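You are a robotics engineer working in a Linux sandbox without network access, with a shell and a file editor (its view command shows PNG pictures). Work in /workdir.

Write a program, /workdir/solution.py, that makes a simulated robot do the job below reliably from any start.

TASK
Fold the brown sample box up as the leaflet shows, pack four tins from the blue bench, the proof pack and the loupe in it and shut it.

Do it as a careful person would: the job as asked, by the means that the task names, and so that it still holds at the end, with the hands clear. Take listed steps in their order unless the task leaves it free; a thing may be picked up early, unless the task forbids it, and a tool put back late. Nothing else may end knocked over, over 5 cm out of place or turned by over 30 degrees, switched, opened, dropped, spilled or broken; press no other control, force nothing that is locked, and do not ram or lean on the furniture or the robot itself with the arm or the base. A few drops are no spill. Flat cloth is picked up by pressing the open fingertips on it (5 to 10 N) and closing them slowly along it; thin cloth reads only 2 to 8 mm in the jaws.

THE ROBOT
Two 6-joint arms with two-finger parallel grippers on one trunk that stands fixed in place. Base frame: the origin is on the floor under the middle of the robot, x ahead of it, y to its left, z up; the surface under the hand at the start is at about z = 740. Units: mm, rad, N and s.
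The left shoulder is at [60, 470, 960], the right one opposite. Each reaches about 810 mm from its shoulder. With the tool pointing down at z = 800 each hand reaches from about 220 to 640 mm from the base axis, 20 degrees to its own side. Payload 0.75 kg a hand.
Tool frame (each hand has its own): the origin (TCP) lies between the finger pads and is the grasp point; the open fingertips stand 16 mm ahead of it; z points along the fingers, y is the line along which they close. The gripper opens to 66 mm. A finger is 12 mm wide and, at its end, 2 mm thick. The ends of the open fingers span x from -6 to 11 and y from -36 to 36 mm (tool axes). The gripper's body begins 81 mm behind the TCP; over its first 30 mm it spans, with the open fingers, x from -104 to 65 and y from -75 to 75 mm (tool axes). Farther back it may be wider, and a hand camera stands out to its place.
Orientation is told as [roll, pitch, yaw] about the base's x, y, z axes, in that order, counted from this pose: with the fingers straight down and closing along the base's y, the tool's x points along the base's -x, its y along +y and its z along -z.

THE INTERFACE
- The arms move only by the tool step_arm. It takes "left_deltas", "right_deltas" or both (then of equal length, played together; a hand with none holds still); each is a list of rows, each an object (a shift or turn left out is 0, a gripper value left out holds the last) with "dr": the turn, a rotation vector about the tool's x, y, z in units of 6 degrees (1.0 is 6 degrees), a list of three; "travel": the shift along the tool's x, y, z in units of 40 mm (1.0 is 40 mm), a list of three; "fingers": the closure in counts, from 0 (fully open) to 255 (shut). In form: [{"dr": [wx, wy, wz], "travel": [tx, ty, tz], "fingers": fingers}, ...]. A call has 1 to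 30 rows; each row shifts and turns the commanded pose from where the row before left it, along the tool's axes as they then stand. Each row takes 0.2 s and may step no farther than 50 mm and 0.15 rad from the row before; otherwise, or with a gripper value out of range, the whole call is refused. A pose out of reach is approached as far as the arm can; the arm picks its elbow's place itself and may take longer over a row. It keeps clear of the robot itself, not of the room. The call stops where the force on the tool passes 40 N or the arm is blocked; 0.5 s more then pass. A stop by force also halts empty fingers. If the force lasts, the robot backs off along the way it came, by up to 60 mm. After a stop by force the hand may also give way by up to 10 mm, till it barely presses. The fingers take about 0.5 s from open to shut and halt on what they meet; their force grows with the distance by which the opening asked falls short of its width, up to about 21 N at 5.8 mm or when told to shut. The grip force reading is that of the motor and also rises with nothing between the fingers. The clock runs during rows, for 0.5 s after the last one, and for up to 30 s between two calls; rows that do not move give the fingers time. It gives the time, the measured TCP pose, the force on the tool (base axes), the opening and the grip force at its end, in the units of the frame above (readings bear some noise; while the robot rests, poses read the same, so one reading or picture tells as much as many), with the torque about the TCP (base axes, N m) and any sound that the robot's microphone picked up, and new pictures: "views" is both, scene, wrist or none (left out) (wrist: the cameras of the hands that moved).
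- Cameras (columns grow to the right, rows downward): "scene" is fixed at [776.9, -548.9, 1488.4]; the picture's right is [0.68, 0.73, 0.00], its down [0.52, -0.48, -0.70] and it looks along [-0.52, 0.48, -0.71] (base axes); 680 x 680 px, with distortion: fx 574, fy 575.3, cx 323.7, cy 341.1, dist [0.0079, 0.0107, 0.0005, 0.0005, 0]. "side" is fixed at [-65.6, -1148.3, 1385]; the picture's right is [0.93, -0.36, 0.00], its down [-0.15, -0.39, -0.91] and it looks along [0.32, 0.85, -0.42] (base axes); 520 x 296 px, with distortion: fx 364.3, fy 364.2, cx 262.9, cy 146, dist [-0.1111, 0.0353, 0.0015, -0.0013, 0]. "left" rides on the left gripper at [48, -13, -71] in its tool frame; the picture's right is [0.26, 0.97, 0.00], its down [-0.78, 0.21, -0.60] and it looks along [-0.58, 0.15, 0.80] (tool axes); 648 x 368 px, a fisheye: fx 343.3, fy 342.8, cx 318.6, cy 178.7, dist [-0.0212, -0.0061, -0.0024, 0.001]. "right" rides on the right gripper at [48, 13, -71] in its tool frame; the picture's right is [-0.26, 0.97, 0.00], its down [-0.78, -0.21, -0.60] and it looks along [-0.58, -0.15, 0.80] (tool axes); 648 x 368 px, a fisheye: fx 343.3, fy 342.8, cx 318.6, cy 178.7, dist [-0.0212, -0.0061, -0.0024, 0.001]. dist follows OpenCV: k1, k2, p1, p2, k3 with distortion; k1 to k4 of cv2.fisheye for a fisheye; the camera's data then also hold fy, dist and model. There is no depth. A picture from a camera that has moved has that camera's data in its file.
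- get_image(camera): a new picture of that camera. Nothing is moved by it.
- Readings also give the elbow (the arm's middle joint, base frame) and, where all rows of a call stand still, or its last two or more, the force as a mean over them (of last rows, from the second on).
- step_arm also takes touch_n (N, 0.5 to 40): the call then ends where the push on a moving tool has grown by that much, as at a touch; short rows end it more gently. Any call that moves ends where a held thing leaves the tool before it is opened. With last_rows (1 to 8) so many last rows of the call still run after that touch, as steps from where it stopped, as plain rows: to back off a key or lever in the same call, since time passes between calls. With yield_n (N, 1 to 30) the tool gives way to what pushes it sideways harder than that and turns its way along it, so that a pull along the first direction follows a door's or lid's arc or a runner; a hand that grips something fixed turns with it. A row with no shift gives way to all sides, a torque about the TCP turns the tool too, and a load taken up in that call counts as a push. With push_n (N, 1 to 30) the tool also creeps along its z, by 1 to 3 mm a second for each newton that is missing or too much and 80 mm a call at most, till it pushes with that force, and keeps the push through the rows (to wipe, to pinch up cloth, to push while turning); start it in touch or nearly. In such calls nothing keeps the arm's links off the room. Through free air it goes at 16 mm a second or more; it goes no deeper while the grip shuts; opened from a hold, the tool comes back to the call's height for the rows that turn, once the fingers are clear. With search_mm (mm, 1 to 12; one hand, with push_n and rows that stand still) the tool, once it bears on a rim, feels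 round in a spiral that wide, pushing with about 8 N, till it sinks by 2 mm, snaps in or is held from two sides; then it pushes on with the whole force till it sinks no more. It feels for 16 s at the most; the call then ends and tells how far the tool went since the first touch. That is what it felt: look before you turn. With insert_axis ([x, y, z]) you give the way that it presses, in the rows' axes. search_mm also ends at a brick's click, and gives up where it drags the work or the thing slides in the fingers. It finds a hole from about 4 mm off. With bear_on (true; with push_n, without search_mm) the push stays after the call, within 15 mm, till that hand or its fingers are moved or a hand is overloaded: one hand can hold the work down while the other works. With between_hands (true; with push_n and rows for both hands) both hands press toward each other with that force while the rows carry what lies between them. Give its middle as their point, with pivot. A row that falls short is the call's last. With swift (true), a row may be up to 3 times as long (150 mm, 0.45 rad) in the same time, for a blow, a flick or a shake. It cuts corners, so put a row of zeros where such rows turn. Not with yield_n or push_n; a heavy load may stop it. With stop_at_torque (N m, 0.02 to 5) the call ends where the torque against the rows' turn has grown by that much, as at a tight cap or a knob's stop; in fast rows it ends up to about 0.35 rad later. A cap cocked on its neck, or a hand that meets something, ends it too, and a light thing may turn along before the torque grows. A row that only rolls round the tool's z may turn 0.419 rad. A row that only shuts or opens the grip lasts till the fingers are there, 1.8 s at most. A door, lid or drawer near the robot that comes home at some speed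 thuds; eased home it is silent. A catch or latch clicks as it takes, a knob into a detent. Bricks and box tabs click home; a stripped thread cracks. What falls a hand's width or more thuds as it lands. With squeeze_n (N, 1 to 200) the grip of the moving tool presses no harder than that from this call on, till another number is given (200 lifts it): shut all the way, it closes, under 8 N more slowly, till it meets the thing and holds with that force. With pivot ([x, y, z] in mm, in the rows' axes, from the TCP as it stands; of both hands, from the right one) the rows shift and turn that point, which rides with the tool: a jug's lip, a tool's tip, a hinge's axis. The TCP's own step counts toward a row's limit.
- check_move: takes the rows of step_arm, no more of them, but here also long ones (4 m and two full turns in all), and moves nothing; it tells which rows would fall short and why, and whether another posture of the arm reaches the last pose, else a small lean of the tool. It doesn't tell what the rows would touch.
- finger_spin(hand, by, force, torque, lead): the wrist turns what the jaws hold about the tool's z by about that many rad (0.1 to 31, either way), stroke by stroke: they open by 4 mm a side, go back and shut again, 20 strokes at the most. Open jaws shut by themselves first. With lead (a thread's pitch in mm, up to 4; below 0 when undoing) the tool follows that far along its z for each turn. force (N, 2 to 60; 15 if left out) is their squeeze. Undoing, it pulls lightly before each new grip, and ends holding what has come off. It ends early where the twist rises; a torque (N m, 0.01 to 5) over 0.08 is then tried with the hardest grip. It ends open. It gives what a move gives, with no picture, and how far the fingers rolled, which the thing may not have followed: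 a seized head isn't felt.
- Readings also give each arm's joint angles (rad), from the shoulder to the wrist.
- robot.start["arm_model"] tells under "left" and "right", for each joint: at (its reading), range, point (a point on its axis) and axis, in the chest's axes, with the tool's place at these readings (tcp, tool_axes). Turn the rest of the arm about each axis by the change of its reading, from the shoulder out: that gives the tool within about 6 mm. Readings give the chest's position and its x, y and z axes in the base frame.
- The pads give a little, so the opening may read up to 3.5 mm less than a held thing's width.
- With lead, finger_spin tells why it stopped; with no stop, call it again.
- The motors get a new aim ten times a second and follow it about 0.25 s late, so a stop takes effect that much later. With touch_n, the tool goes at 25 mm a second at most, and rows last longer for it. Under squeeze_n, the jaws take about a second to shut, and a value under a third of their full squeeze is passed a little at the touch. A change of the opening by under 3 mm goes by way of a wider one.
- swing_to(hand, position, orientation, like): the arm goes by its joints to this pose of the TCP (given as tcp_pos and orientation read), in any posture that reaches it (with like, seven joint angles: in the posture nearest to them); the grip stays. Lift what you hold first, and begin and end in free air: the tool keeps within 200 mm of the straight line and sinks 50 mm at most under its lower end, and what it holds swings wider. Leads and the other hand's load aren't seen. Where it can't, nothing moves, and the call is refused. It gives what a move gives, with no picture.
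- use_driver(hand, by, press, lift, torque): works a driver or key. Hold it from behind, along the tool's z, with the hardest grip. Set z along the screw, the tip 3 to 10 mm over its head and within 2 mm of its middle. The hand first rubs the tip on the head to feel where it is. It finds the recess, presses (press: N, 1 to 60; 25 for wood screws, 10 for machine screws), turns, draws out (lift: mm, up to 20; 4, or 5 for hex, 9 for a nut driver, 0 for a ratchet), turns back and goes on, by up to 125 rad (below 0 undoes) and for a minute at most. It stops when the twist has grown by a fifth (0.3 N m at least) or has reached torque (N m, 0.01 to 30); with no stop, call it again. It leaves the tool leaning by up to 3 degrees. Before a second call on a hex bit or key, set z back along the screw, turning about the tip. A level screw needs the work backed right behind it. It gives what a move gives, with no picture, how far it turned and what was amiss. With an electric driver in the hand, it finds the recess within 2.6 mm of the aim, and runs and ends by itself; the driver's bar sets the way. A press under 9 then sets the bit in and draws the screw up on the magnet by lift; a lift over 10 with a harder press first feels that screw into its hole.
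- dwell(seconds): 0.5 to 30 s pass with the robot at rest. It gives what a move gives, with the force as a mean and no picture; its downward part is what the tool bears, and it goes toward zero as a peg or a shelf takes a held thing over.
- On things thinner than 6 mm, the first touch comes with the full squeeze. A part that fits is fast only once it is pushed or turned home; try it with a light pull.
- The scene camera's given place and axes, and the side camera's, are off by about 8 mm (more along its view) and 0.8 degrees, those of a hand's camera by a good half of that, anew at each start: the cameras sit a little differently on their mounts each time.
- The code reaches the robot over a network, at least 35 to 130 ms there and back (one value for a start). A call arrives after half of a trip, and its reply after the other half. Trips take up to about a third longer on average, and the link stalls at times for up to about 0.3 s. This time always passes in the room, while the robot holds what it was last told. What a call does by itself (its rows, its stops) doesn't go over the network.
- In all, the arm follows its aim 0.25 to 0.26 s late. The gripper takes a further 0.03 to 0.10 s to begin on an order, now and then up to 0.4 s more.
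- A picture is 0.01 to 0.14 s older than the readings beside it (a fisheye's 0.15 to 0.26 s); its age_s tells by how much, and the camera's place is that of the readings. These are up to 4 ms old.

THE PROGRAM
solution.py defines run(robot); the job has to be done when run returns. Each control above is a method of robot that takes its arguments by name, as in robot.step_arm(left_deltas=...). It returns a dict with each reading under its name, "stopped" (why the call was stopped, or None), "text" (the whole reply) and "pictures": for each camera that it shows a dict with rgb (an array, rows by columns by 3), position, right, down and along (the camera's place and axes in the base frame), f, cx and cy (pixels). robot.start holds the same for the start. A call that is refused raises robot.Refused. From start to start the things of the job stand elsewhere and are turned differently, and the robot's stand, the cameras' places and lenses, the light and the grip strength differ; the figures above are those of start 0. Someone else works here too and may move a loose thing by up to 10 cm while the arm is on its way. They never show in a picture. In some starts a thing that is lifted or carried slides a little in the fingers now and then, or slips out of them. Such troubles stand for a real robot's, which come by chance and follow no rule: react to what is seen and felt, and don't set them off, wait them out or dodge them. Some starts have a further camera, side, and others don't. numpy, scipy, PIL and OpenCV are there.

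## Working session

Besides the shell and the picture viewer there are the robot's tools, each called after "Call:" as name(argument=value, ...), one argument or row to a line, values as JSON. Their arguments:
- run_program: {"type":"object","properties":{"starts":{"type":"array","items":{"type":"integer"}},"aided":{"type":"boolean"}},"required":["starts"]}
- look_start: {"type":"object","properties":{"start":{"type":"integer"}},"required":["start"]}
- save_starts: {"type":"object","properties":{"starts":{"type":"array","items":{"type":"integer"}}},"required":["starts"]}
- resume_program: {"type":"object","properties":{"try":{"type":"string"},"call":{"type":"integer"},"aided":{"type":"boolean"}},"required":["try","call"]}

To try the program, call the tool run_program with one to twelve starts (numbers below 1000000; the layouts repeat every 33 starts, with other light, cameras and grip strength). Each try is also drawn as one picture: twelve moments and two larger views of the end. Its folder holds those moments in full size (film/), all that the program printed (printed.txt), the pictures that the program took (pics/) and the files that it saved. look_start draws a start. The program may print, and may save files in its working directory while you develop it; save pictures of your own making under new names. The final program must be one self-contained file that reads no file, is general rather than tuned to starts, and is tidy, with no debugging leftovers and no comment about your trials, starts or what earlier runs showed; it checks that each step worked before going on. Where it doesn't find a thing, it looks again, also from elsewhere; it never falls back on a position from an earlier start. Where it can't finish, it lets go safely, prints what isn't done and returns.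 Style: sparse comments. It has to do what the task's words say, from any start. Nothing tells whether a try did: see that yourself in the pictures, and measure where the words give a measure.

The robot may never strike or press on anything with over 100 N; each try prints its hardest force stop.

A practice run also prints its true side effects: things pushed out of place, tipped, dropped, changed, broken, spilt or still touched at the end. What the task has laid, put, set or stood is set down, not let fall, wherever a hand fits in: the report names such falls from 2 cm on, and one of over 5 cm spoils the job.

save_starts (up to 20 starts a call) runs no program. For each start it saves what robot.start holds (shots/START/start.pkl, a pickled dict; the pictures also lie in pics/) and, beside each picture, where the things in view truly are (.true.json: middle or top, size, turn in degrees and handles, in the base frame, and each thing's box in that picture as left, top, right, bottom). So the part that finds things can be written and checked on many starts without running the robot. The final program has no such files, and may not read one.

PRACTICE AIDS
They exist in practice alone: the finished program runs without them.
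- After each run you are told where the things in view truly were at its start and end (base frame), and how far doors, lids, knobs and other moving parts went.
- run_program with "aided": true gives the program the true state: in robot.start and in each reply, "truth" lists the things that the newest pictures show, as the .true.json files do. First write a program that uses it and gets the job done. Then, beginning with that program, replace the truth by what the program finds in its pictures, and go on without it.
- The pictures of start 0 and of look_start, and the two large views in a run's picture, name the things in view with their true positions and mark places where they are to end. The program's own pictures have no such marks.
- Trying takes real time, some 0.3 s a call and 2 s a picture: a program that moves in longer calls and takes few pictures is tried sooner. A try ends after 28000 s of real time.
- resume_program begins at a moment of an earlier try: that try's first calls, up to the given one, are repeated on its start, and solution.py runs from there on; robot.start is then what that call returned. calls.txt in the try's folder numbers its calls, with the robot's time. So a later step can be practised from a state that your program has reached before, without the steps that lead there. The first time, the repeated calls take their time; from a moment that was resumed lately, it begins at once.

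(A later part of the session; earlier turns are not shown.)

Call:
run_program(
  starts=[108,109,110,113,114,116,117,118,120,122],
  aided=true,
)

```text
start 108: the program ran to its end; ended at 1175 s after 522 calls; force stops 0; side effects: none; picture: runs/061_start108/film.png
truly, at the start (base frame, mm): brown sample box middle [402.0, 24.0, 741.0], turned -34.0 degrees; tin middle [539.0, -272.0, 749.0], turned 26.0 degrees; brown sample box inside top [403.0, 25.0, 743.0], turned -34.0 degrees; tin middle [515.0, 409.0, 749.0], turned -36.0 degrees; tin middle [302.0, 278.0, 749.0], turned -175.0 degrees; tin middle [278.0, -181.0, 749.0], turned -61.0 degrees; proof pack middle [293.0, -299.0, 749.0], turned 29.0 degrees; loupe middle [285.0, 373.0, 749.0], turned -5.0 degrees; brown sample box left lid wing middle [427.0, 256.0, 741.0], turned to 0.0 degrees (shut 90.0, open 0.0); brown sample box lid middle [516.0, 192.0, 741.0], turned to 0.0 degrees (shut 90.0, open 0.0); brown sample box left back ear middle [362.0, 176.0, 741.0], turned to 0.0 degrees (shut 90.0, open 0.0); brown sample box lid flap middle [569.0, 271.0, 741.0], turned to 0.0 degrees (shut 90.0, open 0.0); brown sample box back wall middle [461.0, 110.0, 741.0], turned to -0.0 degrees (shut 90.0, open 0.0); brown sample box inner wall middle [315.0, -105.0, 741.0], turned to 0.0 degrees (shut 90.0, open 0.0); brown sample box wall top middle [329.0, -84.0, 741.0], turned to -0.0 degrees (shut 90.0, open 0.0); brown sample box front wall middle [344.0, -63.0, 741.0], turned to -0.0 degrees (shut 90.0, open 0.0)
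truly, at the end (base frame, mm): brown sample box middle [361.0, -8.0, 741.0], turned -2.0 degrees; tin middle [419.0, -31.0, 752.0], turned -67.0 degrees; brown sample box inside top [361.0, -6.0, 743.0], turned -2.0 degrees; tin middle [357.0, 21.0, 752.0], turned 115.0 degrees; tin middle [306.0, -25.0, 752.0], turned 12.0 degrees; tin middle [306.0, 31.0, 752.0], turned -60.0 degrees; proof pack middle [362.0, -35.0, 752.0], turned 89.0 degrees; loupe middle [409.0, 22.0, 752.0], turned -23.0 degrees; brown sample box wall top middle [359.0, -86.0, 787.0], turned to 89.7 degrees (shut 90.0, open 0.0); brown sample box front wall middle [359.0, -89.0, 764.0], turned to 89.3 degrees (shut 90.0, open 0.0); brown sample box inner wall middle [359.0, -82.0, 764.0], turned to 89.4 degrees (shut 90.0, open 0.0); brown sample box right front ear middle [427.0, -88.0, 764.0], turned to 89.6 degrees (shut 90.0, open 0.0); brown sample box lid flap middle [359.0, -79.0, 762.0], turned to 88.1 degrees (shut 90.0, open 0.0); brown sample box back wall middle [364.0, 74.0, 764.0], turned to 90.3 degrees (shut 90.0, open 0.0); brown sample box left front ear middle [291.0, -84.0, 764.0], turned to 89.6 degrees (shut 90.0, open 0.0); brown sample box left back ear middle [292.0, 73.0, 764.0], turned to 90.0 degrees (shut 90.0, open 0.0)
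truly, parts that move: brown sample box left lid wing turns from 90 (shut) to 0 (open) degrees: 0 at the start, 0 to 135.9 on the way, 87.4 at the end; brown sample box lid turns from 90 (shut) to 0 (open) degrees: 0 at the start, -7.7 to 92.2 on the way, 92.2 at the end; brown sample box left back ear turns from 90 (shut) to 0 (open) degrees: 0 at the start, -27.9 to 154.4 on the way, 90 at the end; brown sample box lid flap turns from 90 (shut) to 0 (open) degrees: 0 at the start, -15.4 to 129.1 on the way, 88.1 at the end; brown sample box back wall turns from 90 (shut) to 0 (open) degrees: -0 at the start, -0.2 to 90.6 on the way, 90.3 at the end; brown sample box inner wall turns from 90 (shut) to 0 (open) degrees: 0 at the start, 0 to 110.3 on the way, 89.4 at the end; brown sample box wall top turns from 90 (shut) to 0 (open) degrees: -0 at the start, -0 to 97.3 on the way, 89.7 at the end; brown sample box front wall turns from 90 (shut) to 0 (open) degrees: -0 at the start, -0 to 90.4 on the way, 89.3 at the end
Could not raise the far side: it does not stand
Could not pack thing 1 of 6: the proof pack is not in the jaws
END OK 1175 s

start 109: the program ran to its end; ended at 1081 s after 481 calls; force stops 0; side effects: none; picture: runs/061_start109/film.png
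truly, at the start (base frame, mm): brown sample box middle [436.0, 19.0, 741.0], turned 29.0 degrees; tin middle [389.0, -225.0, 749.0], turned -172.0 degrees; brown sample box inside top [435.0, 20.0, 743.0], turned 29.0 degrees; tin middle [566.0, -263.0, 749.0], turned -61.0 degrees; tin middle [309.0, 397.0, 749.0], turned -81.0 degrees; tin middle [565.0, 314.0, 749.0], turned -72.0 degrees; proof pack middle [404.0, -308.0, 749.0], turned 78.0 degrees; loupe middle [406.0, 395.0, 749.0], turned -40.0 degrees; brown sample box left front ear middle [385.0, -133.0, 741.0], turned to -0.0 degrees (shut 90.0, open 0.0); brown sample box front wall middle [487.0, -72.0, 741.0], turned to -0.0 degrees (shut 90.0, open 0.0); brown sample box left side middle [332.0, -40.0, 741.0], turned to 0.0 degrees (shut 90.0, open 0.0); brown sample box wall top middle [500.0, -95.0, 741.0], turned to -0.0 degrees (shut 90.0, open 0.0); brown sample box inner wall middle [512.0, -117.0, 741.0], turned to 0.0 degrees (shut 90.0, open 0.0); brown sample box left back ear middle [281.0, 51.0, 741.0], turned to 0.0 degrees (shut 90.0, open 0.0); brown sample box right front ear middle [592.0, -16.0, 741.0], turned to -0.0 degrees (shut 90.0, open 0.0); brown sample box back wall middle [385.0, 110.0, 741.0], turned to -0.0 degrees (shut 90.0, open 0.0)
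truly, at the end (base frame, mm): brown sample box middle [374.0, -5.0, 741.0], turned 0.0 degrees; tin middle [427.0, -28.0, 752.0], turned -171.0 degrees; brown sample box inside top [374.0, -3.0, 743.0], turned 0.0 degrees; tin middle [317.0, -27.0, 752.0], turned -59.0 degrees; tin middle [374.0, 29.0, 752.0], turned -139.0 degrees; tin middle [420.0, 37.0, 752.0], turned 151.0 degrees; proof pack middle [375.0, -32.0, 752.0], turned 90.0 degrees; loupe middle [328.0, 24.0, 752.0], turned -22.0 degrees; brown sample box wall top middle [375.0, -84.0, 787.0], turned to 89.7 degrees (shut 90.0, open 0.0); brown sample box front wall middle [375.0, -87.0, 764.0], turned to 89.3 degrees (shut 90.0, open 0.0); brown sample box inner wall middle [375.0, -80.0, 764.0], turned to 89.4 degrees (shut 90.0, open 0.0); brown sample box left front ear middle [307.0, -84.0, 764.0], turned to 89.6 degrees (shut 90.0, open 0.0); brown sample box back wall middle [374.0, 77.0, 764.0], turned to 90.0 degrees (shut 90.0, open 0.0); brown sample box lid flap middle [375.0, -76.0, 762.0], turned to 87.7 degrees (shut 90.0, open 0.0); brown sample box left back ear middle [302.0, 73.0, 764.0], turned to 90.0 degrees (shut 90.0, open 0.0); brown sample box right front ear middle [443.0, -83.0, 764.0], turned to 89.6 degrees (shut 90.0, open 0.0)
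truly, parts that move: brown sample box left front ear turns from 90 (shut) to 0 (open) degrees: -0 at the start, -27.5 to 109.6 on the way, 89.6 at the end; brown sample box front wall turns from 90 (shut) to 0 (open) degrees: -0 at the start, -0.1 to 92.5 on the way, 89.3 at the end; brown sample box left side turns from 90 (shut) to 0 (open) degrees: 0 at the start, 0 to 145.9 on the way, 89.6 at the end; brown sample box wall top turns from 90 (shut) to 0 (open) degrees: -0 at the start, -0.1 to 97 on the way, 89.7 at the end; brown sample box inner wall turns from 90 (shut) to 0 (open) degrees: 0 at the start, 0 to 110.1 on the way, 89.4 at the end; brown sample box left back ear turns from 90 (shut) to 0 (open) degrees: 0 at the start, -27.4 to 155 on the way, 90 at the end; brown sample box right front ear turns from 90 (shut) to 0 (open) degrees: -0 at the start, -13.3 to 111.2 on the way, 89.6 at the end; brown sample box back wall turns from 90 (shut) to 0 (open) degrees: -0 at the start, -1.1 to 90.6 on the way, 90 at the end
END OK 1081 s

start 110: the program ran to its end; ended at 1155 s after 541 calls; force stops 0; side effects: none; picture: runs/061_start110/film.png
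truly, at the start (base frame, mm): brown sample box middle [426.0, -23.0, 741.0], turned 12.0 degrees; tin middle [287.0, -207.0, 749.0], turned -165.0 degrees; brown sample box inside top [425.0, -22.0, 743.0], turned 12.0 degrees; tin middle [501.0, 380.0, 749.0], turned 177.0 degrees; tin middle [336.0, 400.0, 749.0], turned -159.0 degrees; tin middle [391.0, -278.0, 749.0], turned 81.0 degrees; proof pack middle [535.0, -268.0, 749.0], turned -69.0 degrees; loupe middle [561.0, 234.0, 749.0], turned -39.0 degrees; brown sample box lid middle [384.0, 176.0, 741.0], turned to 0.0 degrees (shut 90.0, open 0.0); brown sample box lid flap middle [365.0, 268.0, 741.0], turned to 0.0 degrees (shut 90.0, open 0.0); brown sample box left lid wing middle [277.0, 156.0, 741.0], turned to 0.0 degrees (shut 90.0, open 0.0); brown sample box back wall middle [405.0, 79.0, 741.0], turned to -0.0 degrees (shut 90.0, open 0.0); brown sample box right lid wing middle [491.0, 201.0, 741.0], turned to 0.0 degrees (shut 90.0, open 0.0); brown sample box left back ear middle [288.0, 54.0, 741.0], turned to 0.0 degrees (shut 90.0, open 0.0); brown sample box right back ear middle [521.0, 102.0, 741.0], turned to 0.0 degrees (shut 90.0, open 0.0); brown sample box left side middle [309.0, -47.0, 741.0], turned to 0.0 degrees (shut 90.0, open 0.0)
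truly, at the end (base frame, mm): brown sample box middle [365.0, -27.0, 741.0], turned 0.0 degrees; brown sample box inside top [365.0, -25.0, 743.0], turned 0.0 degrees; tin middle [307.0, -46.0, 752.0], turned 70.0 degrees; tin middle [318.0, 13.0, 752.0], turned 133.0 degrees; tin middle [411.0, 11.0, 752.0], turned 51.0 degrees; proof pack middle [366.0, -51.0, 752.0], turned -90.0 degrees; loupe middle [367.0, 3.0, 752.0], turned -104.0 degrees; brown sample box wall top middle [366.0, -105.0, 787.0], turned to 88.9 degrees (shut 90.0, open 0.0); brown sample box front wall middle [366.0, -108.0, 764.0], turned to 89.3 degrees (shut 90.0, open 0.0); brown sample box inner wall middle [366.0, -101.0, 765.0], turned to 90.2 degrees (shut 90.0, open 0.0); brown sample box lid flap middle [366.0, -98.0, 762.0], turned to 87.7 degrees (shut 90.0, open 0.0); brown sample box right front ear middle [434.0, -105.0, 764.0], turned to 89.6 degrees (shut 90.0, open 0.0); brown sample box back wall middle [365.0, 55.0, 764.0], turned to 90.0 degrees (shut 90.0, open 0.0); brown sample box left back ear middle [294.0, 51.0, 764.0], turned to 89.6 degrees (shut 90.0, open 0.0); brown sample box lid middle [365.0, -22.0, 783.0], turned to 92.5 degrees (shut 90.0, open 0.0); scrap tray middle [410.0, 525.0, 752.0], turned -93.0 degrees
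truly, parts that move: brown sample box lid turns from 90 (shut) to 0 (open) degrees: 0 at the start, -7.4 to 92.5 on the way, 92.5 at the end; brown sample box lid flap turns from 90 (shut) to 0 (open) degrees: 0 at the start, -25.5 to 129.2 on the way, 87.7 at the end; brown sample box left lid wing turns from 90 (shut) to 0 (open) degrees: 0 at the start, 0 to 135 on the way, 87.6 at the end; brown sample box back wall turns from 90 (shut) to 0 (open) degrees: -0 at the start, -1 to 90.6 on the way, 90 at the end; brown sample box right lid wing turns from 90 (shut) to 0 (open) degrees: 0 at the start, -0.1 to 135.2 on the way, 86.9 at the end; brown sample box left back ear turns from 90 (shut) to 0 (open) degrees: 0 at the start, -27.2 to 153.4 on the way, 89.6 at the end; brown sample box right back ear turns from 90 (shut) to 0 (open) degrees: 0 at the start, -11.2 to 151.1 on the way, 89.6 at the end; brown sample box left side turns from 90 (shut) to 0 (open) degrees: 0 at the start, 0 to 145.8 on the way, 89.2 at the end
Could not roll the inner wall over: its tabs are not in their slots
Could not pack thing 6 of 6: the tin is not seen in the box
END OK 1155 s

start 113: the program ran to its end; ended at 1083 s after 492 calls; force stops 0; side effects: none; picture: runs/061_start113/film.png
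truly, at the start (base frame, mm): brown sample box middle [407.0, -69.0, 741.0], turned -13.0 degrees; tin middle [337.0, 352.0, 749.0], turned -23.0 degrees; brown sample box inside top [407.0, -67.0, 743.0], turned -13.0 degrees; tin middle [374.0, -312.0, 749.0], turned 44.0 degrees; tin middle [595.0, 328.0, 749.0], turned 92.0 degrees; tin middle [578.0, -182.0, 749.0], turned 164.0 degrees; proof pack middle [457.0, -313.0, 749.0], turned -156.0 degrees; loupe middle [494.0, 315.0, 749.0], turned 31.0 degrees; brown sample box front wall middle [383.0, -171.0, 741.0], turned to -0.0 degrees (shut 90.0, open 0.0); brown sample box wall top middle [377.0, -196.0, 741.0], turned to -0.0 degrees (shut 90.0, open 0.0); brown sample box left lid wing middle [348.0, 157.0, 741.0], turned to 0.0 degrees (shut 90.0, open 0.0); brown sample box inner wall middle [371.0, -220.0, 741.0], turned to 0.0 degrees (shut 90.0, open 0.0); brown sample box left back ear middle [315.0, 59.0, 741.0], turned to 0.0 degrees (shut 90.0, open 0.0); brown sample box left front ear middle [266.0, -145.0, 741.0], turned to -0.0 degrees (shut 90.0, open 0.0); brown sample box lid middle [454.0, 129.0, 741.0], turned to 0.0 degrees (shut 90.0, open 0.0); brown sample box right front ear middle [498.0, -200.0, 741.0], turned to -0.0 degrees (shut 90.0, open 0.0)
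truly, at the end (base frame, mm): brown sample box middle [370.0, -23.0, 741.0], turned -1.0 degrees; tin middle [426.0, -50.0, 752.0], turned 129.0 degrees; brown sample box inside top [370.0, -21.0, 743.0], turned -1.0 degrees; tin middle [315.0, -40.0, 752.0], turned 46.0 degrees; tin middle [418.0, 7.0, 752.0], turned -42.0 degrees; tin middle [327.0, 17.0, 752.0], turned 50.0 degrees; proof pack middle [370.0, -52.0, 752.0], turned -91.0 degrees; loupe middle [373.0, 5.0, 752.0], turned 96.0 degrees; brown sample box wall top middle [369.0, -102.0, 787.0], turned to 88.7 degrees (shut 90.0, open 0.0); brown sample box front wall middle [369.0, -105.0, 764.0], turned to 89.3 degrees (shut 90.0, open 0.0); brown sample box inner wall middle [369.0, -98.0, 765.0], turned to 90.4 degrees (shut 90.0, open 0.0); brown sample box left front ear middle [301.0, -101.0, 764.0], turned to 89.6 degrees (shut 90.0, open 0.0); brown sample box lid flap middle [369.0, -94.0, 762.0], turned to 87.3 degrees (shut 90.0, open 0.0); brown sample box right front ear middle [438.0, -102.0, 764.0], turned to 89.6 degrees (shut 90.0, open 0.0); brown sample box back wall middle [371.0, 59.0, 764.0], turned to 89.7 degrees (shut 90.0, open 0.0); brown sample box left back ear middle [300.0, 56.0, 764.0], turned to 90.0 degrees (shut 90.0, open 0.0)
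truly, parts that move: brown sample box front wall turns from 90 (shut) to 0 (open) degrees: -0 at the start, -0 to 91.6 on the way, 89.3 at the end; brown sample box wall top turns from 90 (shut) to 0 (open) degrees: -0 at the start, -0 to 97.2 on the way, 88.7 at the end; brown sample box left lid wing turns from 90 (shut) to 0 (open) degrees: 0 at the start, 0 to 134.9 on the way, 87.4 at the end; brown sample box inner wall turns from 90 (shut) to 0 (open) degrees: 0 at the start, 0 to 110 on the way, 90.4 at the end; brown sample box left back ear turns from 90 (shut) to 0 (open) degrees: 0 at the start, -36.4 to 155.5 on the way, 90 at the end; brown sample box left front ear turns from 90 (shut) to 0 (open) degrees: -0 at the start, -36.5 to 108.3 on the way, 89.6 at the end; brown sample box lid turns from 90 (shut) to 0 (open) degrees: 0 at the start, -6.4 to 92.8 on the way, 92.8 at the end; brown sample box right front ear turns from 90 (shut) to 0 (open) degrees: -0 at the start, -12 to 110.1 on the way, 89.6 at the end
END OK 1083 s

start 114: the program ran to its end; ended at 1043 s after 475 calls; force stops 0; side effects: none; picture: runs/061_start114/film.png
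truly, at the start (base frame, mm): brown sample box middle [392.0, -34.0, 741.0], turned 11.0 degrees; tin middle [380.0, -249.0, 749.0], turned 96.0 degrees; brown sample box inside top [391.0, -32.0, 743.0], turned 11.0 degrees; tin middle [325.0, 342.0, 749.0], turned 44.0 degrees; tin middle [430.0, 363.0, 749.0], turned -28.0 degrees; tin middle [573.0, -216.0, 749.0], turned 139.0 degrees; proof pack middle [373.0, -324.0, 749.0], turned 125.0 degrees; loupe middle [573.0, 353.0, 749.0], turned 126.0 degrees; brown sample box left front ear middle [295.0, -161.0, 741.0], turned to -0.0 degrees (shut 90.0, open 0.0); brown sample box left side middle [275.0, -56.0, 741.0], turned to 0.0 degrees (shut 90.0, open 0.0); brown sample box front wall middle [412.0, -136.0, 741.0], turned to -0.0 degrees (shut 90.0, open 0.0); brown sample box wall top middle [417.0, -161.0, 741.0], turned to -0.0 degrees (shut 90.0, open 0.0); brown sample box inner wall middle [421.0, -186.0, 741.0], turned to 0.0 degrees (shut 90.0, open 0.0); brown sample box left back ear middle [255.0, 45.0, 741.0], turned to 0.0 degrees (shut 90.0, open 0.0); brown sample box lid middle [353.0, 166.0, 741.0], turned to 0.0 degrees (shut 90.0, open 0.0); brown sample box back wall middle [372.0, 69.0, 741.0], turned to -0.0 degrees (shut 90.0, open 0.0)
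truly, at the end (base frame, mm): brown sample box middle [375.0, -27.0, 741.0], turned -2.0 degrees; tin middle [428.0, -52.0, 752.0], turned 83.0 degrees; brown sample box inside top [376.0, -25.0, 743.0], turned -2.0 degrees; tin middle [316.0, -48.0, 752.0], turned 121.0 degrees; tin middle [375.0, 14.0, 752.0], turned -12.0 degrees; tin middle [331.0, 8.0, 752.0], turned 6.0 degrees; proof pack middle [378.0, -46.0, 752.0], turned 87.0 degrees; loupe middle [432.0, 5.0, 752.0], turned 97.0 degrees; brown sample box wall top middle [372.0, -105.0, 787.0], turned to 89.8 degrees (shut 90.0, open 0.0); brown sample box front wall middle [372.0, -108.0, 764.0], turned to 89.3 degrees (shut 90.0, open 0.0); brown sample box inner wall middle [372.0, -101.0, 764.0], turned to 89.3 degrees (shut 90.0, open 0.0); brown sample box lid flap middle [373.0, -98.0, 762.0], turned to 87.8 degrees (shut 90.0, open 0.0); brown sample box left front ear middle [304.0, -102.0, 764.0], turned to 89.6 degrees (shut 90.0, open 0.0); brown sample box right front ear middle [440.0, -108.0, 764.0], turned to 89.6 degrees (shut 90.0, open 0.0); brown sample box back wall middle [379.0, 55.0, 764.0], turned to 90.1 degrees (shut 90.0, open 0.0); brown sample box left back ear middle [307.0, 54.0, 764.0], turned to 90.0 degrees (shut 90.0, open 0.0)
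truly, parts that move: brown sample box left front ear turns from 90 (shut) to 0 (open) degrees: -0 at the start, -27.9 to 109.8 on the way, 89.6 at the end; brown sample box left side turns from 90 (shut) to 0 (open) degrees: 0 at the start, 0 to 146.4 on the way, 89.8 at the end; brown sample box front wall turns from 90 (shut) to 0 (open) degrees: -0 at the start, -0 to 91.4 on the way, 89.3 at the end; brown sample box wall top turns from 90 (shut) to 0 (open) degrees: -0 at the start, -0 to 94.8 on the way, 89.8 at the end; brown sample box inner wall turns from 90 (shut) to 0 (open) degrees: 0 at the start, 0 to 105.9 on the way, 89.3 at the end; brown sample box left back ear turns from 90 (shut) to 0 (open) degrees: 0 at the start, -27.9 to 155.3 on the way, 90 at the end; brown sample box lid turns from 90 (shut) to 0 (open) degrees: 0 at the start, -7.6 to 92.4 on the way, 92.4 at the end; brown sample box back wall turns from 90 (shut) to 0 (open) degrees: -0 at the start, -0.8 to 90.6 on the way, 90.1 at the end
END OK 1043 s

start 116: the program ran to its end; ended at 1091 s after 505 calls; force stops 0; side effects: none; picture: runs/061_start116/film.png
truly, at the start (base frame, mm): brown sample box middle [398.0, -122.0, 741.0], turned -6.0 degrees; tin middle [322.0, -345.0, 749.0], turned -80.0 degrees; brown sample box inside top [398.0, -121.0, 743.0], turned -6.0 degrees; tin middle [513.0, 227.0, 749.0], turned -86.0 degrees; tin middle [359.0, 280.0, 749.0], turned -176.0 degrees; tin middle [610.0, -427.0, 749.0], turned 117.0 degrees; proof pack middle [546.0, -341.0, 749.0], turned 50.0 degrees; loupe middle [424.0, 268.0, 749.0], turned -111.0 degrees; brown sample box inner wall middle [382.0, -277.0, 741.0], turned to 0.0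 degrees (shut 90.0, open 0.0); brown sample box left lid wing middle [310.0, 94.0, 741.0], turned to 0.0 degrees (shut 90.0, open 0.0); brown sample box wall top middle [385.0, -252.0, 741.0], turned to -0.0 degrees (shut 90.0, open 0.0); brown sample box right front ear middle [506.0, -241.0, 741.0], turned to -0.0 degrees (shut 90.0, open 0.0); brown sample box lid middle [419.0, 80.0, 741.0], turned to 0.0 degrees (shut 90.0, open 0.0); brown sample box left back ear middle [290.0, -7.0, 741.0], turned to 0.0 degrees (shut 90.0, open 0.0); brown sample box front wall middle [387.0, -226.0, 741.0], turned to -0.0 degrees (shut 90.0, open 0.0); brown sample box back wall middle [409.0, -19.0, 741.0], turned to -0.0 degrees (shut 90.0, open 0.0)
truly, at the end (base frame, mm): brown sample box middle [364.0, -12.0, 741.0], turned -3.0 degrees; tin middle [317.0, 18.0, 752.0], turned -170.0 degrees; brown sample box inside top [364.0, -11.0, 743.0], turned -3.0 degrees; tin middle [363.0, 22.0, 752.0], turned -149.0 degrees; tin middle [421.0, -34.0, 752.0], turned -99.0 degrees; tin middle [306.0, -30.0, 752.0], turned 109.0 degrees; proof pack middle [361.0, -39.0, 752.0], turned 87.0 degrees; loupe middle [410.0, 15.0, 752.0], turned -94.0 degrees; brown sample box wall top middle [360.0, -91.0, 787.0], turned to 89.4 degrees (shut 90.0, open 0.0); brown sample box front wall middle [360.0, -94.0, 764.0], turned to 89.3 degrees (shut 90.0, open 0.0); scrap tray middle [460.0, 425.0, 752.0], turned -93.0 degrees; brown sample box inner wall middle [360.0, -87.0, 764.0], turned to 89.7 degrees (shut 90.0, open 0.0); brown sample box right front ear middle [428.0, -94.0, 764.0], turned to 89.6 degrees (shut 90.0, open 0.0); brown sample box lid flap middle [360.0, -84.0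, 762.0], turned to 87.8 degrees (shut 90.0, open 0.0); brown sample box left front ear middle [292.0, -87.0, 764.0], turned to 89.6 degrees (shut 90.0, open 0.0); brown sample box back wall middle [369.0, 69.0, 764.0], turned to 90.1 degrees (shut 90.0, open 0.0)
truly, parts that move: brown sample box inner wall turns from 90 (shut) to 0 (open) degrees: 0 at the start, 0 to 110.3 on the way, 89.7 at the end; brown sample box left lid wing turns from 90 (shut) to 0 (open) degrees: 0 at the start, 0 to 134.7 on the way, 87.1 at the end; brown sample box wall top turns from 90 (shut) to 0 (open) degrees: -0 at the start, -0 to 96.4 on the way, 89.4 at the end; brown sample box right front ear turns from 90 (shut) to 0 (open) degrees: -0 at the start, -17 to 110.4 on the way, 89.6 at the end; brown sample box lid turns from 90 (shut) to 0 (open) degrees: 0 at the start, -7.5 to 92.4 on the way, 92.4 at the end; brown sample box left back ear turns from 90 (shut) to 0 (open) degrees: 0 at the start, -21.5 to 154.6 on the way, 89.6 at the end; brown sample box front wall turns from 90 (shut) to 0 (open) degrees: -0 at the start, -0 to 92.1 on the way, 89.3 at the end; brown sample box back wall turns from 90 (shut) to 0 (open) degrees: -0 at the start, -0.1 to 90.6 on the way, 90.1 at the end
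END OK 1091 s

start 117: the program ran to its end; ended at 1130 s after 533 calls; force stops 0; side effects: none; picture: runs/061_start117/film.png
truly, at the start (base frame, mm): brown sample box middle [428.0, -139.0, 741.0], turned 21.0 degrees; tin middle [578.0, -367.0, 749.0], turned 93.0 degrees; brown sample box inside top [427.0, -138.0, 743.0], turned 21.0 degrees; tin middle [303.0, -449.0, 749.0], turned -114.0 degrees; tin middle [546.0, 106.0, 749.0], turned 69.0 degrees; tin middle [327.0, 226.0, 749.0], turned 141.0 degrees; proof pack middle [469.0, -414.0, 749.0], turned -82.0 degrees; loupe middle [502.0, 184.0, 749.0], turned -93.0 degrees; brown sample box lid middle [356.0, 51.0, 741.0], turned to 0.0 degrees (shut 90.0, open 0.0); brown sample box lid flap middle [322.0, 139.0, 741.0], turned to 0.0 degrees (shut 90.0, open 0.0); brown sample box left lid wing middle [253.0, 15.0, 741.0], turned to 0.0 degrees (shut 90.0, open 0.0); brown sample box back wall middle [391.0, -42.0, 741.0], turned to -0.0 degrees (shut 90.0, open 0.0); brown sample box right lid wing middle [457.0, 92.0, 741.0], turned to 0.0 degrees (shut 90.0, open 0.0); brown sample box left back ear middle [280.0, -85.0, 741.0], turned to 0.0 degrees (shut 90.0, open 0.0); brown sample box right back ear middle [502.0, 0.0, 741.0], turned to 0.0 degrees (shut 90.0, open 0.0); brown sample box left front ear middle [355.0, -281.0, 741.0], turned to -0.0 degrees (shut 90.0, open 0.0)
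truly, at the end (base frame, mm): brown sample box middle [365.0, -14.0, 741.0], turned -1.0 degrees; tin middle [363.0, 19.0, 752.0], turned 21.0 degrees; brown sample box inside top [365.0, -12.0, 743.0], turned -1.0 degrees; tin middle [312.0, 20.0, 752.0], turned 141.0 degrees; tin middle [419.0, -36.0, 752.0], turned 90.0 degrees; tin middle [312.0, -31.0, 752.0], turned -121.0 degrees; proof pack middle [364.0, -40.0, 752.0], turned -90.0 degrees; loupe middle [419.0, 19.0, 752.0], turned -107.0 degrees; brown sample box wall top middle [364.0, -92.0, 787.0], turned to 89.5 degrees (shut 90.0, open 0.0); brown sample box front wall middle [364.0, -96.0, 764.0], turned to 89.3 degrees (shut 90.0, open 0.0); scrap tray middle [460.0, 425.0, 752.0], turned -93.0 degrees; brown sample box inner wall middle [364.0, -88.0, 764.0], turned to 89.6 degrees (shut 90.0, open 0.0); brown sample box lid flap middle [364.0, -85.0, 762.0], turned to 88.3 degrees (shut 90.0, open 0.0); brown sample box left front ear middle [296.0, -91.0, 764.0], turned to 89.6 degrees (shut 90.0, open 0.0); brown sample box right front ear middle [432.0, -93.0, 764.0], turned to 89.6 degrees (shut 90.0, open 0.0); brown sample box back wall middle [366.0, 68.0, 764.0], turned to 90.4 degrees (shut 90.0, open 0.0)
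truly, parts that move: brown sample box lid turns from 90 (shut) to 0 (open) degrees: 0 at the start, -6.1 to 92 on the way, 92 at the end; brown sample box lid flap turns from 90 (shut) to 0 (open) degrees: 0 at the start, -27.1 to 129.1 on the way, 88.3 at the end; brown sample box left lid wing turns from 90 (shut) to 0 (open) degrees: 0 at the start, 0 to 134.9 on the way, 87.4 at the end; brown sample box back wall turns from 90 (shut) to 0 (open) degrees: -0 at the start, -1 to 90.6 on the way, 90.4 at the end; brown sample box right lid wing turns from 90 (shut) to 0 (open) degrees: 0 at the start, 0 to 135.2 on the way, 87.2 at the end; brown sample box left back ear turns from 90 (shut) to 0 (open) degrees: 0 at the start, -27.9 to 154.7 on the way, 90 at the end; brown sample box right back ear turns from 90 (shut) to 0 (open) degrees: 0 at the start, -13.9 to 152.2 on the way, 89.9 at the end; brown sample box left front ear turns from 90 (shut) to 0 (open) degrees: -0 at the start, -28 to 109 on the way, 89.6 at the end
END OK 1130 s

start 118: the program ran to its end; ended at 191 s after 88 calls; force stops 0; side effects: none; picture: runs/061_start118/film.png
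truly, at the start (base frame, mm): brown sample box middle [358.0, 60.0, 741.0], turned -27.0 degrees; tin middle [286.0, -179.0, 749.0], turned -71.0 degrees; brown sample box inside top [359.0, 62.0, 743.0], turned -27.0 degrees; tin middle [307.0, 417.0, 749.0], turned 166.0 degrees; tin middle [462.0, -210.0, 749.0], turned -80.0 degrees; tin middle [469.0, 504.0, 749.0], turned -92.0 degrees; proof pack middle [366.0, -188.0, 749.0], turned 73.0 degrees; loupe middle [449.0, 432.0, 749.0], turned -77.0 degrees; brown sample box front wall middle [311.0, -33.0, 741.0], turned to -0.0 degrees (shut 90.0, open 0.0); brown sample box wall top middle [299.0, -56.0, 741.0], turned to -0.0 degrees (shut 90.0, open 0.0); brown sample box inner wall middle [288.0, -78.0, 741.0], turned to 0.0 degrees (shut 90.0, open 0.0); brown sample box right front ear middle [416.0, -89.0, 741.0], turned to -0.0 degrees (shut 90.0, open 0.0); brown sample box left lid wing middle [354.0, 294.0, 741.0], turned to 0.0 degrees (shut 90.0, open 0.0); brown sample box lid flap middle [492.0, 326.0, 741.0], turned to 0.0 degrees (shut 90.0, open 0.0); brown sample box right side middle [464.0, 7.0, 741.0], turned to 0.0 degrees (shut 90.0, open 0.0); brown sample box lid middle [450.0, 242.0, 741.0], turned to 0.0 degrees (shut 90.0, open 0.0)
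truly, at the end (base frame, mm): brown sample box middle [358.0, 60.0, 741.0], turned -27.0 degrees; tin middle [274.0, -209.0, 749.0], turned -72.0 degrees; brown sample box inside top [359.0, 62.0, 743.0], turned -27.0 degrees; tin middle [307.0, 417.0, 749.0], turned 166.0 degrees; tin middle [462.0, -210.0, 749.0], turned -80.0 degrees; tin middle [469.0, 504.0, 749.0], turned -92.0 degrees; proof pack middle [532.0, -251.0, 749.0], turned 72.0 degrees; loupe middle [449.0, 432.0, 749.0], turned -77.0 degrees; brown sample box inner wall middle [288.0, -78.0, 741.0], turned to 0.0 degrees (shut 90.0, open 0.0); brown sample box wall top middle [299.0, -56.0, 741.0], turned to -0.0 degrees (shut 90.0, open 0.0); brown sample box front wall middle [311.0, -33.0, 741.0], turned to -0.0 degrees (shut 90.0, open 0.0); brown sample box right front ear middle [416.0, -89.0, 741.0], turned to -0.0 degrees (shut 90.0, open 0.0); brown sample box left front ear middle [204.0, 19.0, 741.0], turned to -0.0 degrees (shut 90.0, open 0.0); brown sample box right side middle [464.0, 7.0, 741.0], turned to 0.0 degrees (shut 90.0, open 0.0); brown sample box left side middle [252.0, 114.0, 741.0], turned to 0.0 degrees (shut 90.0, open 0.0); brown sample box left lid wing middle [354.0, 294.0, 741.0], turned to 0.0 degrees (shut 90.0, open 0.0)
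truly, parts that move: brown sample box front wall turns from 90 (shut) to 0 (open) degrees: -0 at the start, -0 to -0 on the way, -0 at the end; brown sample box wall top turns from 90 (shut) to 0 (open) degrees: -0 at the start, -0 to -0 on the way, -0 at the end; brown sample box inner wall turns from 90 (shut) to 0 (open) degrees: 0 at the start, 0 to 0 on the way, 0 at the end; brown sample box right front ear turns from 90 (shut) to 0 (open) degrees: -0 at the start, -0 to -0 on the way, -0 at the end; brown sample box left lid wing turns from 90 (shut) to 0 (open) degrees: 0 at the start, 0 to 0 on the way, 0 at the end; brown sample box lid flap turns from 90 (shut) to 0 (open) degrees: 0 at the start, 0 to 0 on the way, 0 at the end; brown sample box right side turns from 90 (shut) to 0 (open) degrees: 0 at the start, 0 to 0 on the way, 0 at the end; brown sample box lid turns from 90 (shut) to 0 (open) degrees: 0 at the start, 0 to 0 on the way, 0 at the end
Could not raise the near side: the right arm cannot reach there
Could not raise the near side: the right arm cannot reach there
Could not raise the near side: right hand out of reach, approached as far as the arm can
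Could not raise the near side: the right arm cannot reach there
Could not raise the near side: the right arm cannot reach there
FAILED 2 raise the near side

start 120: the program ran to its end; ended at 1064 s after 496 calls; force stops 0; side effects: none; picture: runs/061_start120/film.png
truly, at the start (base frame, mm): brown sample box middle [460.0, -37.0, 741.0], turned -10.0 degrees; tin middle [620.0, 338.0, 749.0], turned 77.0 degrees; brown sample box inside top [460.0, -36.0, 743.0], turned -10.0 degrees; tin middle [432.0, 351.0, 749.0], turned -55.0 degrees; tin middle [618.0, -253.0, 749.0], turned -117.0 degrees; tin middle [433.0, -306.0, 749.0], turned -42.0 degrees; proof pack middle [590.0, -346.0, 749.0], turned 175.0 degrees; loupe middle [500.0, 316.0, 749.0], turned 173.0 degrees; brown sample box left front ear middle [324.0, -122.0, 741.0], turned to -0.0 degrees (shut 90.0, open 0.0); brown sample box wall top middle [437.0, -165.0, 741.0], turned to -0.0 degrees (shut 90.0, open 0.0); brown sample box inner wall middle [433.0, -190.0, 741.0], turned to 0.0 degrees (shut 90.0, open 0.0); brown sample box front wall middle [442.0, -140.0, 741.0], turned to -0.0 degrees (shut 90.0, open 0.0); brown sample box left side middle [342.0, -17.0, 741.0], turned to 0.0 degrees (shut 90.0, open 0.0); brown sample box left back ear middle [360.0, 85.0, 741.0], turned to 0.0 degrees (shut 90.0, open 0.0); brown sample box left lid wing middle [388.0, 185.0, 741.0], turned to 0.0 degrees (shut 90.0, open 0.0); brown sample box lid middle [495.0, 163.0, 741.0], turned to 0.0 degrees (shut 90.0, open 0.0)
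truly, at the end (base frame, mm): brown sample box middle [371.0, -22.0, 741.0], turned -1.0 degrees; tin middle [315.0, -42.0, 752.0], turned -58.0 degrees; brown sample box inside top [371.0, -20.0, 743.0], turned -1.0 degrees; tin middle [433.0, -39.0, 752.0], turned -115.0 degrees; tin middle [374.0, 14.0, 752.0], turned 11.0 degrees; tin middle [620.0, 338.0, 749.0], turned 77.0 degrees; proof pack middle [375.0, -43.0, 752.0], turned 179.0 degrees; loupe middle [324.0, 10.0, 752.0], turned -139.0 degrees; brown sample box wall top middle [369.0, -100.0, 787.0], turned to 89.5 degrees (shut 90.0, open 0.0); brown sample box front wall middle [369.0, -103.0, 764.0], turned to 89.3 degrees (shut 90.0, open 0.0); brown sample box inner wall middle [370.0, -96.0, 764.0], turned to 89.6 degrees (shut 90.0, open 0.0); brown sample box lid flap middle [370.0, -92.0, 762.0], turned to 86.5 degrees (shut 90.0, open 0.0); brown sample box right front ear middle [438.0, -102.0, 764.0], turned to 89.6 degrees (shut 90.0, open 0.0); brown sample box left front ear middle [302.0, -98.0, 764.0], turned to 89.6 degrees (shut 90.0, open 0.0); brown sample box back wall middle [373.0, 60.0, 764.0], turned to 89.0 degrees (shut 90.0, open 0.0); brown sample box left back ear middle [302.0, 58.0, 764.0], turned to 89.5 degrees (shut 90.0, open 0.0)
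truly, parts that move: brown sample box left front ear turns from 90 (shut) to 0 (open) degrees: -0 at the start, -35.6 to 112.6 on the way, 89.6 at the end; brown sample box wall top turns from 90 (shut) to 0 (open) degrees: -0 at the start, -0 to 97.3 on the way, 89.5 at the end; brown sample box inner wall turns from 90 (shut) to 0 (open) degrees: 0 at the start, 0 to 110 on the way, 89.6 at the end; brown sample box front wall turns from 90 (shut) to 0 (open) degrees: -0 at the start, -0 to 92.6 on the way, 89.3 at the end; brown sample box left side turns from 90 (shut) to 0 (open) degrees: 0 at the start, 0 to 148.3 on the way, 90.7 at the end; brown sample box left back ear turns from 90 (shut) to 0 (open) degrees: 0 at the start, -35.5 to 154.8 on the way, 89.5 at the end; brown sample box left lid wing turns from 90 (shut) to 0 (open) degrees: 0 at the start, 0 to 134.6 on the way, 88.4 at the end; brown sample box lid turns from 90 (shut) to 0 (open) degrees: 0 at the start, -8.2 to 93.5 on the way, 93.5 at the end
Could not roll the inner wall over: its tabs are not in their slots
END OK 1064 s

start 122: the program ran to its end; ended at 1128 s after 503 calls; force stops 1, the hardest at 40 N; side effects: none; picture: runs/061_start122/film.png
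truly, at the start (base frame, mm): brown sample box middle [390.0, -81.0, 741.0], turned 3.0 degrees; tin middle [562.0, -249.0, 749.0], turned 82.0 degrees; brown sample box inside top [390.0, -79.0, 743.0], turned 3.0 degrees; tin middle [317.0, -328.0, 749.0], turned -14.0 degrees; tin middle [313.0, 316.0, 749.0], turned 24.0 degrees; tin middle [543.0, 310.0, 749.0], turned 122.0 degrees; proof pack middle [430.0, -308.0, 749.0], turned -167.0 degrees; loupe middle [435.0, 284.0, 749.0], turned 123.0 degrees; brown sample box lid middle [379.0, 122.0, 741.0], turned to 0.0 degrees (shut 90.0, open 0.0); brown sample box left lid wing middle [270.0, 120.0, 741.0], turned to 0.0 degrees (shut 90.0, open 0.0); brown sample box lid flap middle [375.0, 217.0, 741.0], turned to 0.0 degrees (shut 90.0, open 0.0); brown sample box back wall middle [384.0, 24.0, 741.0], turned to -0.0 degrees (shut 90.0, open 0.0); brown sample box left back ear middle [266.0, 17.0, 741.0], turned to 0.0 degrees (shut 90.0, open 0.0); brown sample box right lid wing middle [488.0, 131.0, 741.0], turned to 0.0 degrees (shut 90.0, open 0.0); brown sample box wall top middle [396.0, -211.0, 741.0], turned to -0.0 degrees (shut 90.0, open 0.0); brown sample box front wall middle [395.0, -185.0, 741.0], turned to -0.0 degrees (shut 90.0, open 0.0)
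truly, at the end (base frame, mm): brown sample box middle [368.0, -29.0, 741.0], turned -3.0 degrees; tin middle [425.0, -53.0, 752.0], turned 116.0 degrees; brown sample box inside top [368.0, -27.0, 743.0], turned -3.0 degrees; tin middle [311.0, -48.0, 752.0], turned -36.0 degrees; tin middle [383.0, 7.0, 752.0], turned 74.0 degrees; tin middle [599.0, 259.0, 749.0], turned 155.0 degrees; proof pack middle [365.0, -53.0, 752.0], turned -92.0 degrees; loupe middle [431.0, 3.0, 752.0], turned 106.0 degrees; brown sample box wall top middle [364.0, -107.0, 787.0], turned to 89.8 degrees (shut 90.0, open 0.0); brown sample box front wall middle [364.0, -110.0, 764.0], turned to 89.3 degrees (shut 90.0, open 0.0); brown sample box inner wall middle [364.0, -103.0, 764.0], turned to 89.3 degrees (shut 90.0, open 0.0); brown sample box lid flap middle [364.0, -100.0, 762.0], turned to 87.9 degrees (shut 90.0, open 0.0); brown sample box right front ear middle [432.0, -110.0, 764.0], turned to 89.6 degrees (shut 90.0, open 0.0); brown sample box left front ear middle [296.0, -103.0, 764.0], turned to 89.6 degrees (shut 90.0, open 0.0); brown sample box back wall middle [372.0, 53.0, 764.0], turned to 90.1 degrees (shut 90.0, open 0.0); brown sample box left back ear middle [301.0, 53.0, 764.0], turned to 90.0 degrees (shut 90.0, open 0.0)
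truly, parts that move: brown sample box lid turns from 90 (shut) to 0 (open) degrees: 0 at the start, -6.1 to 92.3 on the way, 92.3 at the end; brown sample box left lid wing turns from 90 (shut) to 0 (open) degrees: 0 at the start, 0 to 135.2 on the way, 87.4 at the end; brown sample box lid flap turns from 90 (shut) to 0 (open) degrees: 0 at the start, -24.1 to 129.6 on the way, 87.9 at the end; brown sample box back wall turns from 90 (shut) to 0 (open) degrees: -0 at the start, -0.7 to 90.6 on the way, 90.1 at the end; brown sample box left back ear turns from 90 (shut) to 0 (open) degrees: 0 at the start, -29.2 to 154.1 on the way, 90 at the end; brown sample box right lid wing turns from 90 (shut) to 0 (open) degrees: 0 at the start, 0 to 134.8 on the way, 87.1 at the end; brown sample box wall top turns from 90 (shut) to 0 (open) degrees: -0 at the start, -0 to 97 on the way, 89.8 at the end; brown sample box front wall turns from 90 (shut) to 0 (open) degrees: -0 at the start, -0 to 90.5 on the way, 89.3 at the end
Could not raise the near side: stopped in row 4 (right hand): the force on the tool passed its limit at 40 N (the readings are from after the stop); the commanded pose is now the measured one
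Could not pack thing 5 of 6: the tin is not seen in the box
Could not pack thing 6 of 6: the loupe is not seen in the box
END OK 1128 s
```

```bash
cd /workdir; for s in 110 120 122; do echo "== $s"; sed -n '/^STEP 14/,/^STEP 20/p' runs/061_start$s/log.txt | grep -E "STEP|THINGS|TROUBLE|HEARD|STOP" | cut -c1-230; done; sed -n '/^STEP 2 /,$p' runs/061_start118/log.txt | cut -c1-220 | head -40
```

```text
== 110
STEP 14 pack thing 1 of 6 call 378
  THINGS t(336,400)0.93 t(498,378)0.92 t(284,-224)0.90 t(392,-274)0.88 l(572,232)0.83 PACKED p(362,-37)0.77
STEP 15 pack thing 2 of 6 call 397
  THINGS t(336,400)0.93 t(498,378)0.92 t(392,-274)0.88 l(572,232)0.83 PACKED t(418,-32)0.97 p(362,-37)0.78
STEP 16 pack thing 3 of 6 call 417
  THINGS t(336,400)0.93 t(498,378)0.92 l(572,232)0.83 PACKED t(418,-32)0.97 t(304,-31)0.95 p(363,-37)0.79
STEP 17 pack thing 4 of 6 call 432
  THINGS t(336,400)0.93 t(498,378)0.92 PACKED t(419,-33)0.95 l(364,15)0.91 t(305,-31)0.79 p(364,-37)0.70
STEP 18 pack thing 5 of 6 call 449
  THINGS t(336,400)0.93 PACKED t(419,-31)0.95 t(316,26)0.93 l(364,15)0.93 t(305,-31)0.78 p(364,-37)0.72
STEP 19 pack thing 6 of 6 call 469
  TROUBLE the tin is not seen in the box
  THINGS  PACKED t(418,-32)0.97 t(304,-31)0.94 t(408,25)0.94 t(316,26)0.93 l(364,16)0.91 p(363,-37)0.81
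STEP 20 shut the lid call 499
== 120
STEP 14 pack thing 1 of 6 call 368
  THINGS t(436,344)0.91 t(427,-308)0.90 t(612,-259)0.89 t(622,329)0.88 l(524,336)0.82 PACKED p(370,-33)0.73
STEP 15 pack thing 2 of 6 call 388
  THINGS t(436,344)0.91 t(612,-259)0.89 t(622,329)0.88 l(524,336)0.82 PACKED t(311,-30)0.95 p(371,-32)0.76
STEP 16 pack thing 3 of 6 call 408
  THINGS t(436,344)0.91 t(622,329)0.88 l(524,336)0.82 PACKED t(428,-30)0.96 t(311,-30)0.95 p(371,-33)0.77
STEP 17 pack thing 4 of 6 call 425
  THINGS t(622,329)0.88 l(524,336)0.82 PACKED t(370,22)0.95 t(311,-32)0.95 t(428,-31)0.89 p(370,-34)0.75
STEP 18 pack thing 5 of 6 call 440
  THINGS t(622,329)0.88 PACKED t(370,22)0.95 t(311,-32)0.94 l(320,17)0.94 t(428,-31)0.85 p(370,-34)0.75 t(337,52)0.39
STEP 19 pack thing 6 of 6 call 456
  THINGS t(622,329)0.88 PACKED t(370,22)0.95 t(311,-32)0.94 l(320,17)0.94 t(428,-31)0.85 p(370,-34)0.75 t(337,52)0.39
STEP 20 shut the lid call 456
== 122
STEP 14 pack thing 1 of 6 call 347
  THINGS t(308,344)0.92 t(320,-325)0.91 t(564,-242)0.90 t(540,312)0.90 l(428,344)0.88 PACKED p(367,-35)0.73 t(307,52)0.37
STEP 15 pack thing 2 of 6 call 365
  THINGS t(308,344)0.92 t(320,-325)0.91 t(564,-242)0.90 t(540,312)0.90 l(428,344)0.88 PACKED p(367,-35)0.73 t(307,52)0.37
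STEP 16 pack thing 3 of 6 call 365
  THINGS t(308,344)0.92 t(320,-325)0.91 t(540,312)0.90 l(428,344)0.88 PACKED t(427,-34)0.94 p(367,-35)0.75 t(307,52)0.36
STEP 17 pack thing 4 of 6 call 381
  THINGS t(308,344)0.92 t(540,312)0.90 l(428,344)0.88 PACKED t(314,-31)0.97 t(427,-34)0.94 p(367,-35)0.77 t(334,13)0.39
STEP 18 pack thing 5 of 6 call 399
  TROUBLE the tin is not seen in the box
  THINGS l(428,341)0.87 PACKED t(314,-31)0.97 t(427,-34)0.94 t(383,25)0.94 p(367,-35)0.77 t(334,14)0.47
STEP 19 pack thing 6 of 6 call 432
  TROUBLE the loupe is not seen in the box
  THINGS  PACKED t(314,-31)0.97 t(383,25)0.94 t(427,-34)0.94 l(431,20)0.89 p(367,-35)0.77 t(334,17)0.46
STEP 20 shut the lid call 462
STEP 2 raise the near side call 55
56 137s hold_down:4>pin:5 R(-0,-151,84) e(-1.0,-0.2,-0.7) F(5,7,-9) w65.8
  TROUBLE the right arm cannot reach there
57 138s look_again:2>retreat:6 L(-103,202,223) e(-0.7,0.1,-1.1) F(2,-1,4) w66.0 R(-1,-152,83) e(0.1,-1.3,-0.6) F(6,7,-6) w65.8
58 139s look_again:2>retreat:12 L(-101,205,219) e(-1.1,-0.2,-2.8) F(-9,2,-3) w66.0
59 140s look_again:2>retreat:13
60 141s look_again:2>retreat:6
61 143s look_again:2>retreat:11 R(-2,-214,187) e(-0.4,-0.4,-0.7) F(-2,1,-2) w65.8
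62 146s look_again:2>retreat:12 R(159,-313,219) e(1.0,-0.3,-1.5) F(-8,-4,-2) w65.8
63 147s look_again:2>retreat:13
64 148s locate:2>look:2
  LOC (357.6,61.2,-26.6)  mis 0.002 [235, 183, 318]
  TRU box 358 60 741 y-27 t0 
65 153s hold_down:4>pin:5 R(0,-151,84) e(-0.8,0.7,0.5) F(2,2,4) w65.8
  TROUBLE the right arm cannot reach there
66 154s look_again:2>retreat:6 L(-98,206,219) e(-0.1,-0.1,-1.7) F(-3,1,1) w66.0 R(-1,-151,85) e(0.7,-0.3,-0.9) F(1,1,4) w65.8
67 155s look_again:2>retreat:12 L(-100,205,219) e(1.4,-0.4,-0.5) F(10,-5,1) w66.0
68 156s look_again:2>retreat:13
69 157s look_again:2>retreat:6
70 160s look_again:2>retreat:11 R(-2,-213,187) e(-0.1,1.4,-8.7) F(0,1,-2) w65.8 SHORT right hand out of reach, approached as far as the arm canrow 10 (row 10: the arm can't take that pose from this posture; short by 8.0 
71 160s look_again:2>retreat:6 L(-99,205,218) e(-0.7,-0.1,-0.8) F(6,-2,0) w66.0 R(-2,-211,179) e(2.1,-0.9,-0.8) F(1,1,-2) w65.8
72 161s look_again:2>retreat:12 L(-100,205,219) e(-1.1,-0.8,-1.1) F(8,-5,-2) w66.0
73 162s look_again:2>retreat:13
74 163s look_again:2>retreat:6
75 165s look_again:2>retreat:11 R(-2,-261,219) e(1.7,3.5,6.8) F(4,8,-2) w65.8
76 167s look_again:2>retreat:12 R(159,-313,219) e(2.0,0.6,5.2) F(-8,-5,-2) w65.8
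77 168s look_again:2>retreat:13
78 169s locate:2>look:2
  LOC (357.5,60.9,-26.7)  mis 0.002 [232, 187, 319]
  TRU box 358 60 741 y-27 t0 
79 174s hold_down:4>pin:5 R(-0,-151,84) e(0.1,1.6,0.7) F(0,1,4) w65.8
  TROUBLE the right arm cannot reach there
80 175s look_again:2>retreat:6 L(-102,206,218) e(0.5,0.0,-0.1) F(-1,0,1) w66.0 R(0,-150,85) e(0.4,-0.7,-0.8) F(2,-1,2) w65.8
81 176s look_again:2>retreat:12 L(-101,206,219) e(1.1,0.8,0.5) F(-8,4,-3) w66.0
82 177s look_again:2>retreat:13
83 178s look_again:2>retreat:6
84 181s look_again:2>retreat:11 R(-1,-212,187) e(0.3,0.3,-0.7) F(-2,2,-2) w65.8
85 184s look_again:2>retreat:12 R(159,-312,219) e(1.4,-0.4,-0.7) F(-8,-4,-3) w65.8
86 184s look_again:2>retreat:13
87 186s locate:2>look:2
```

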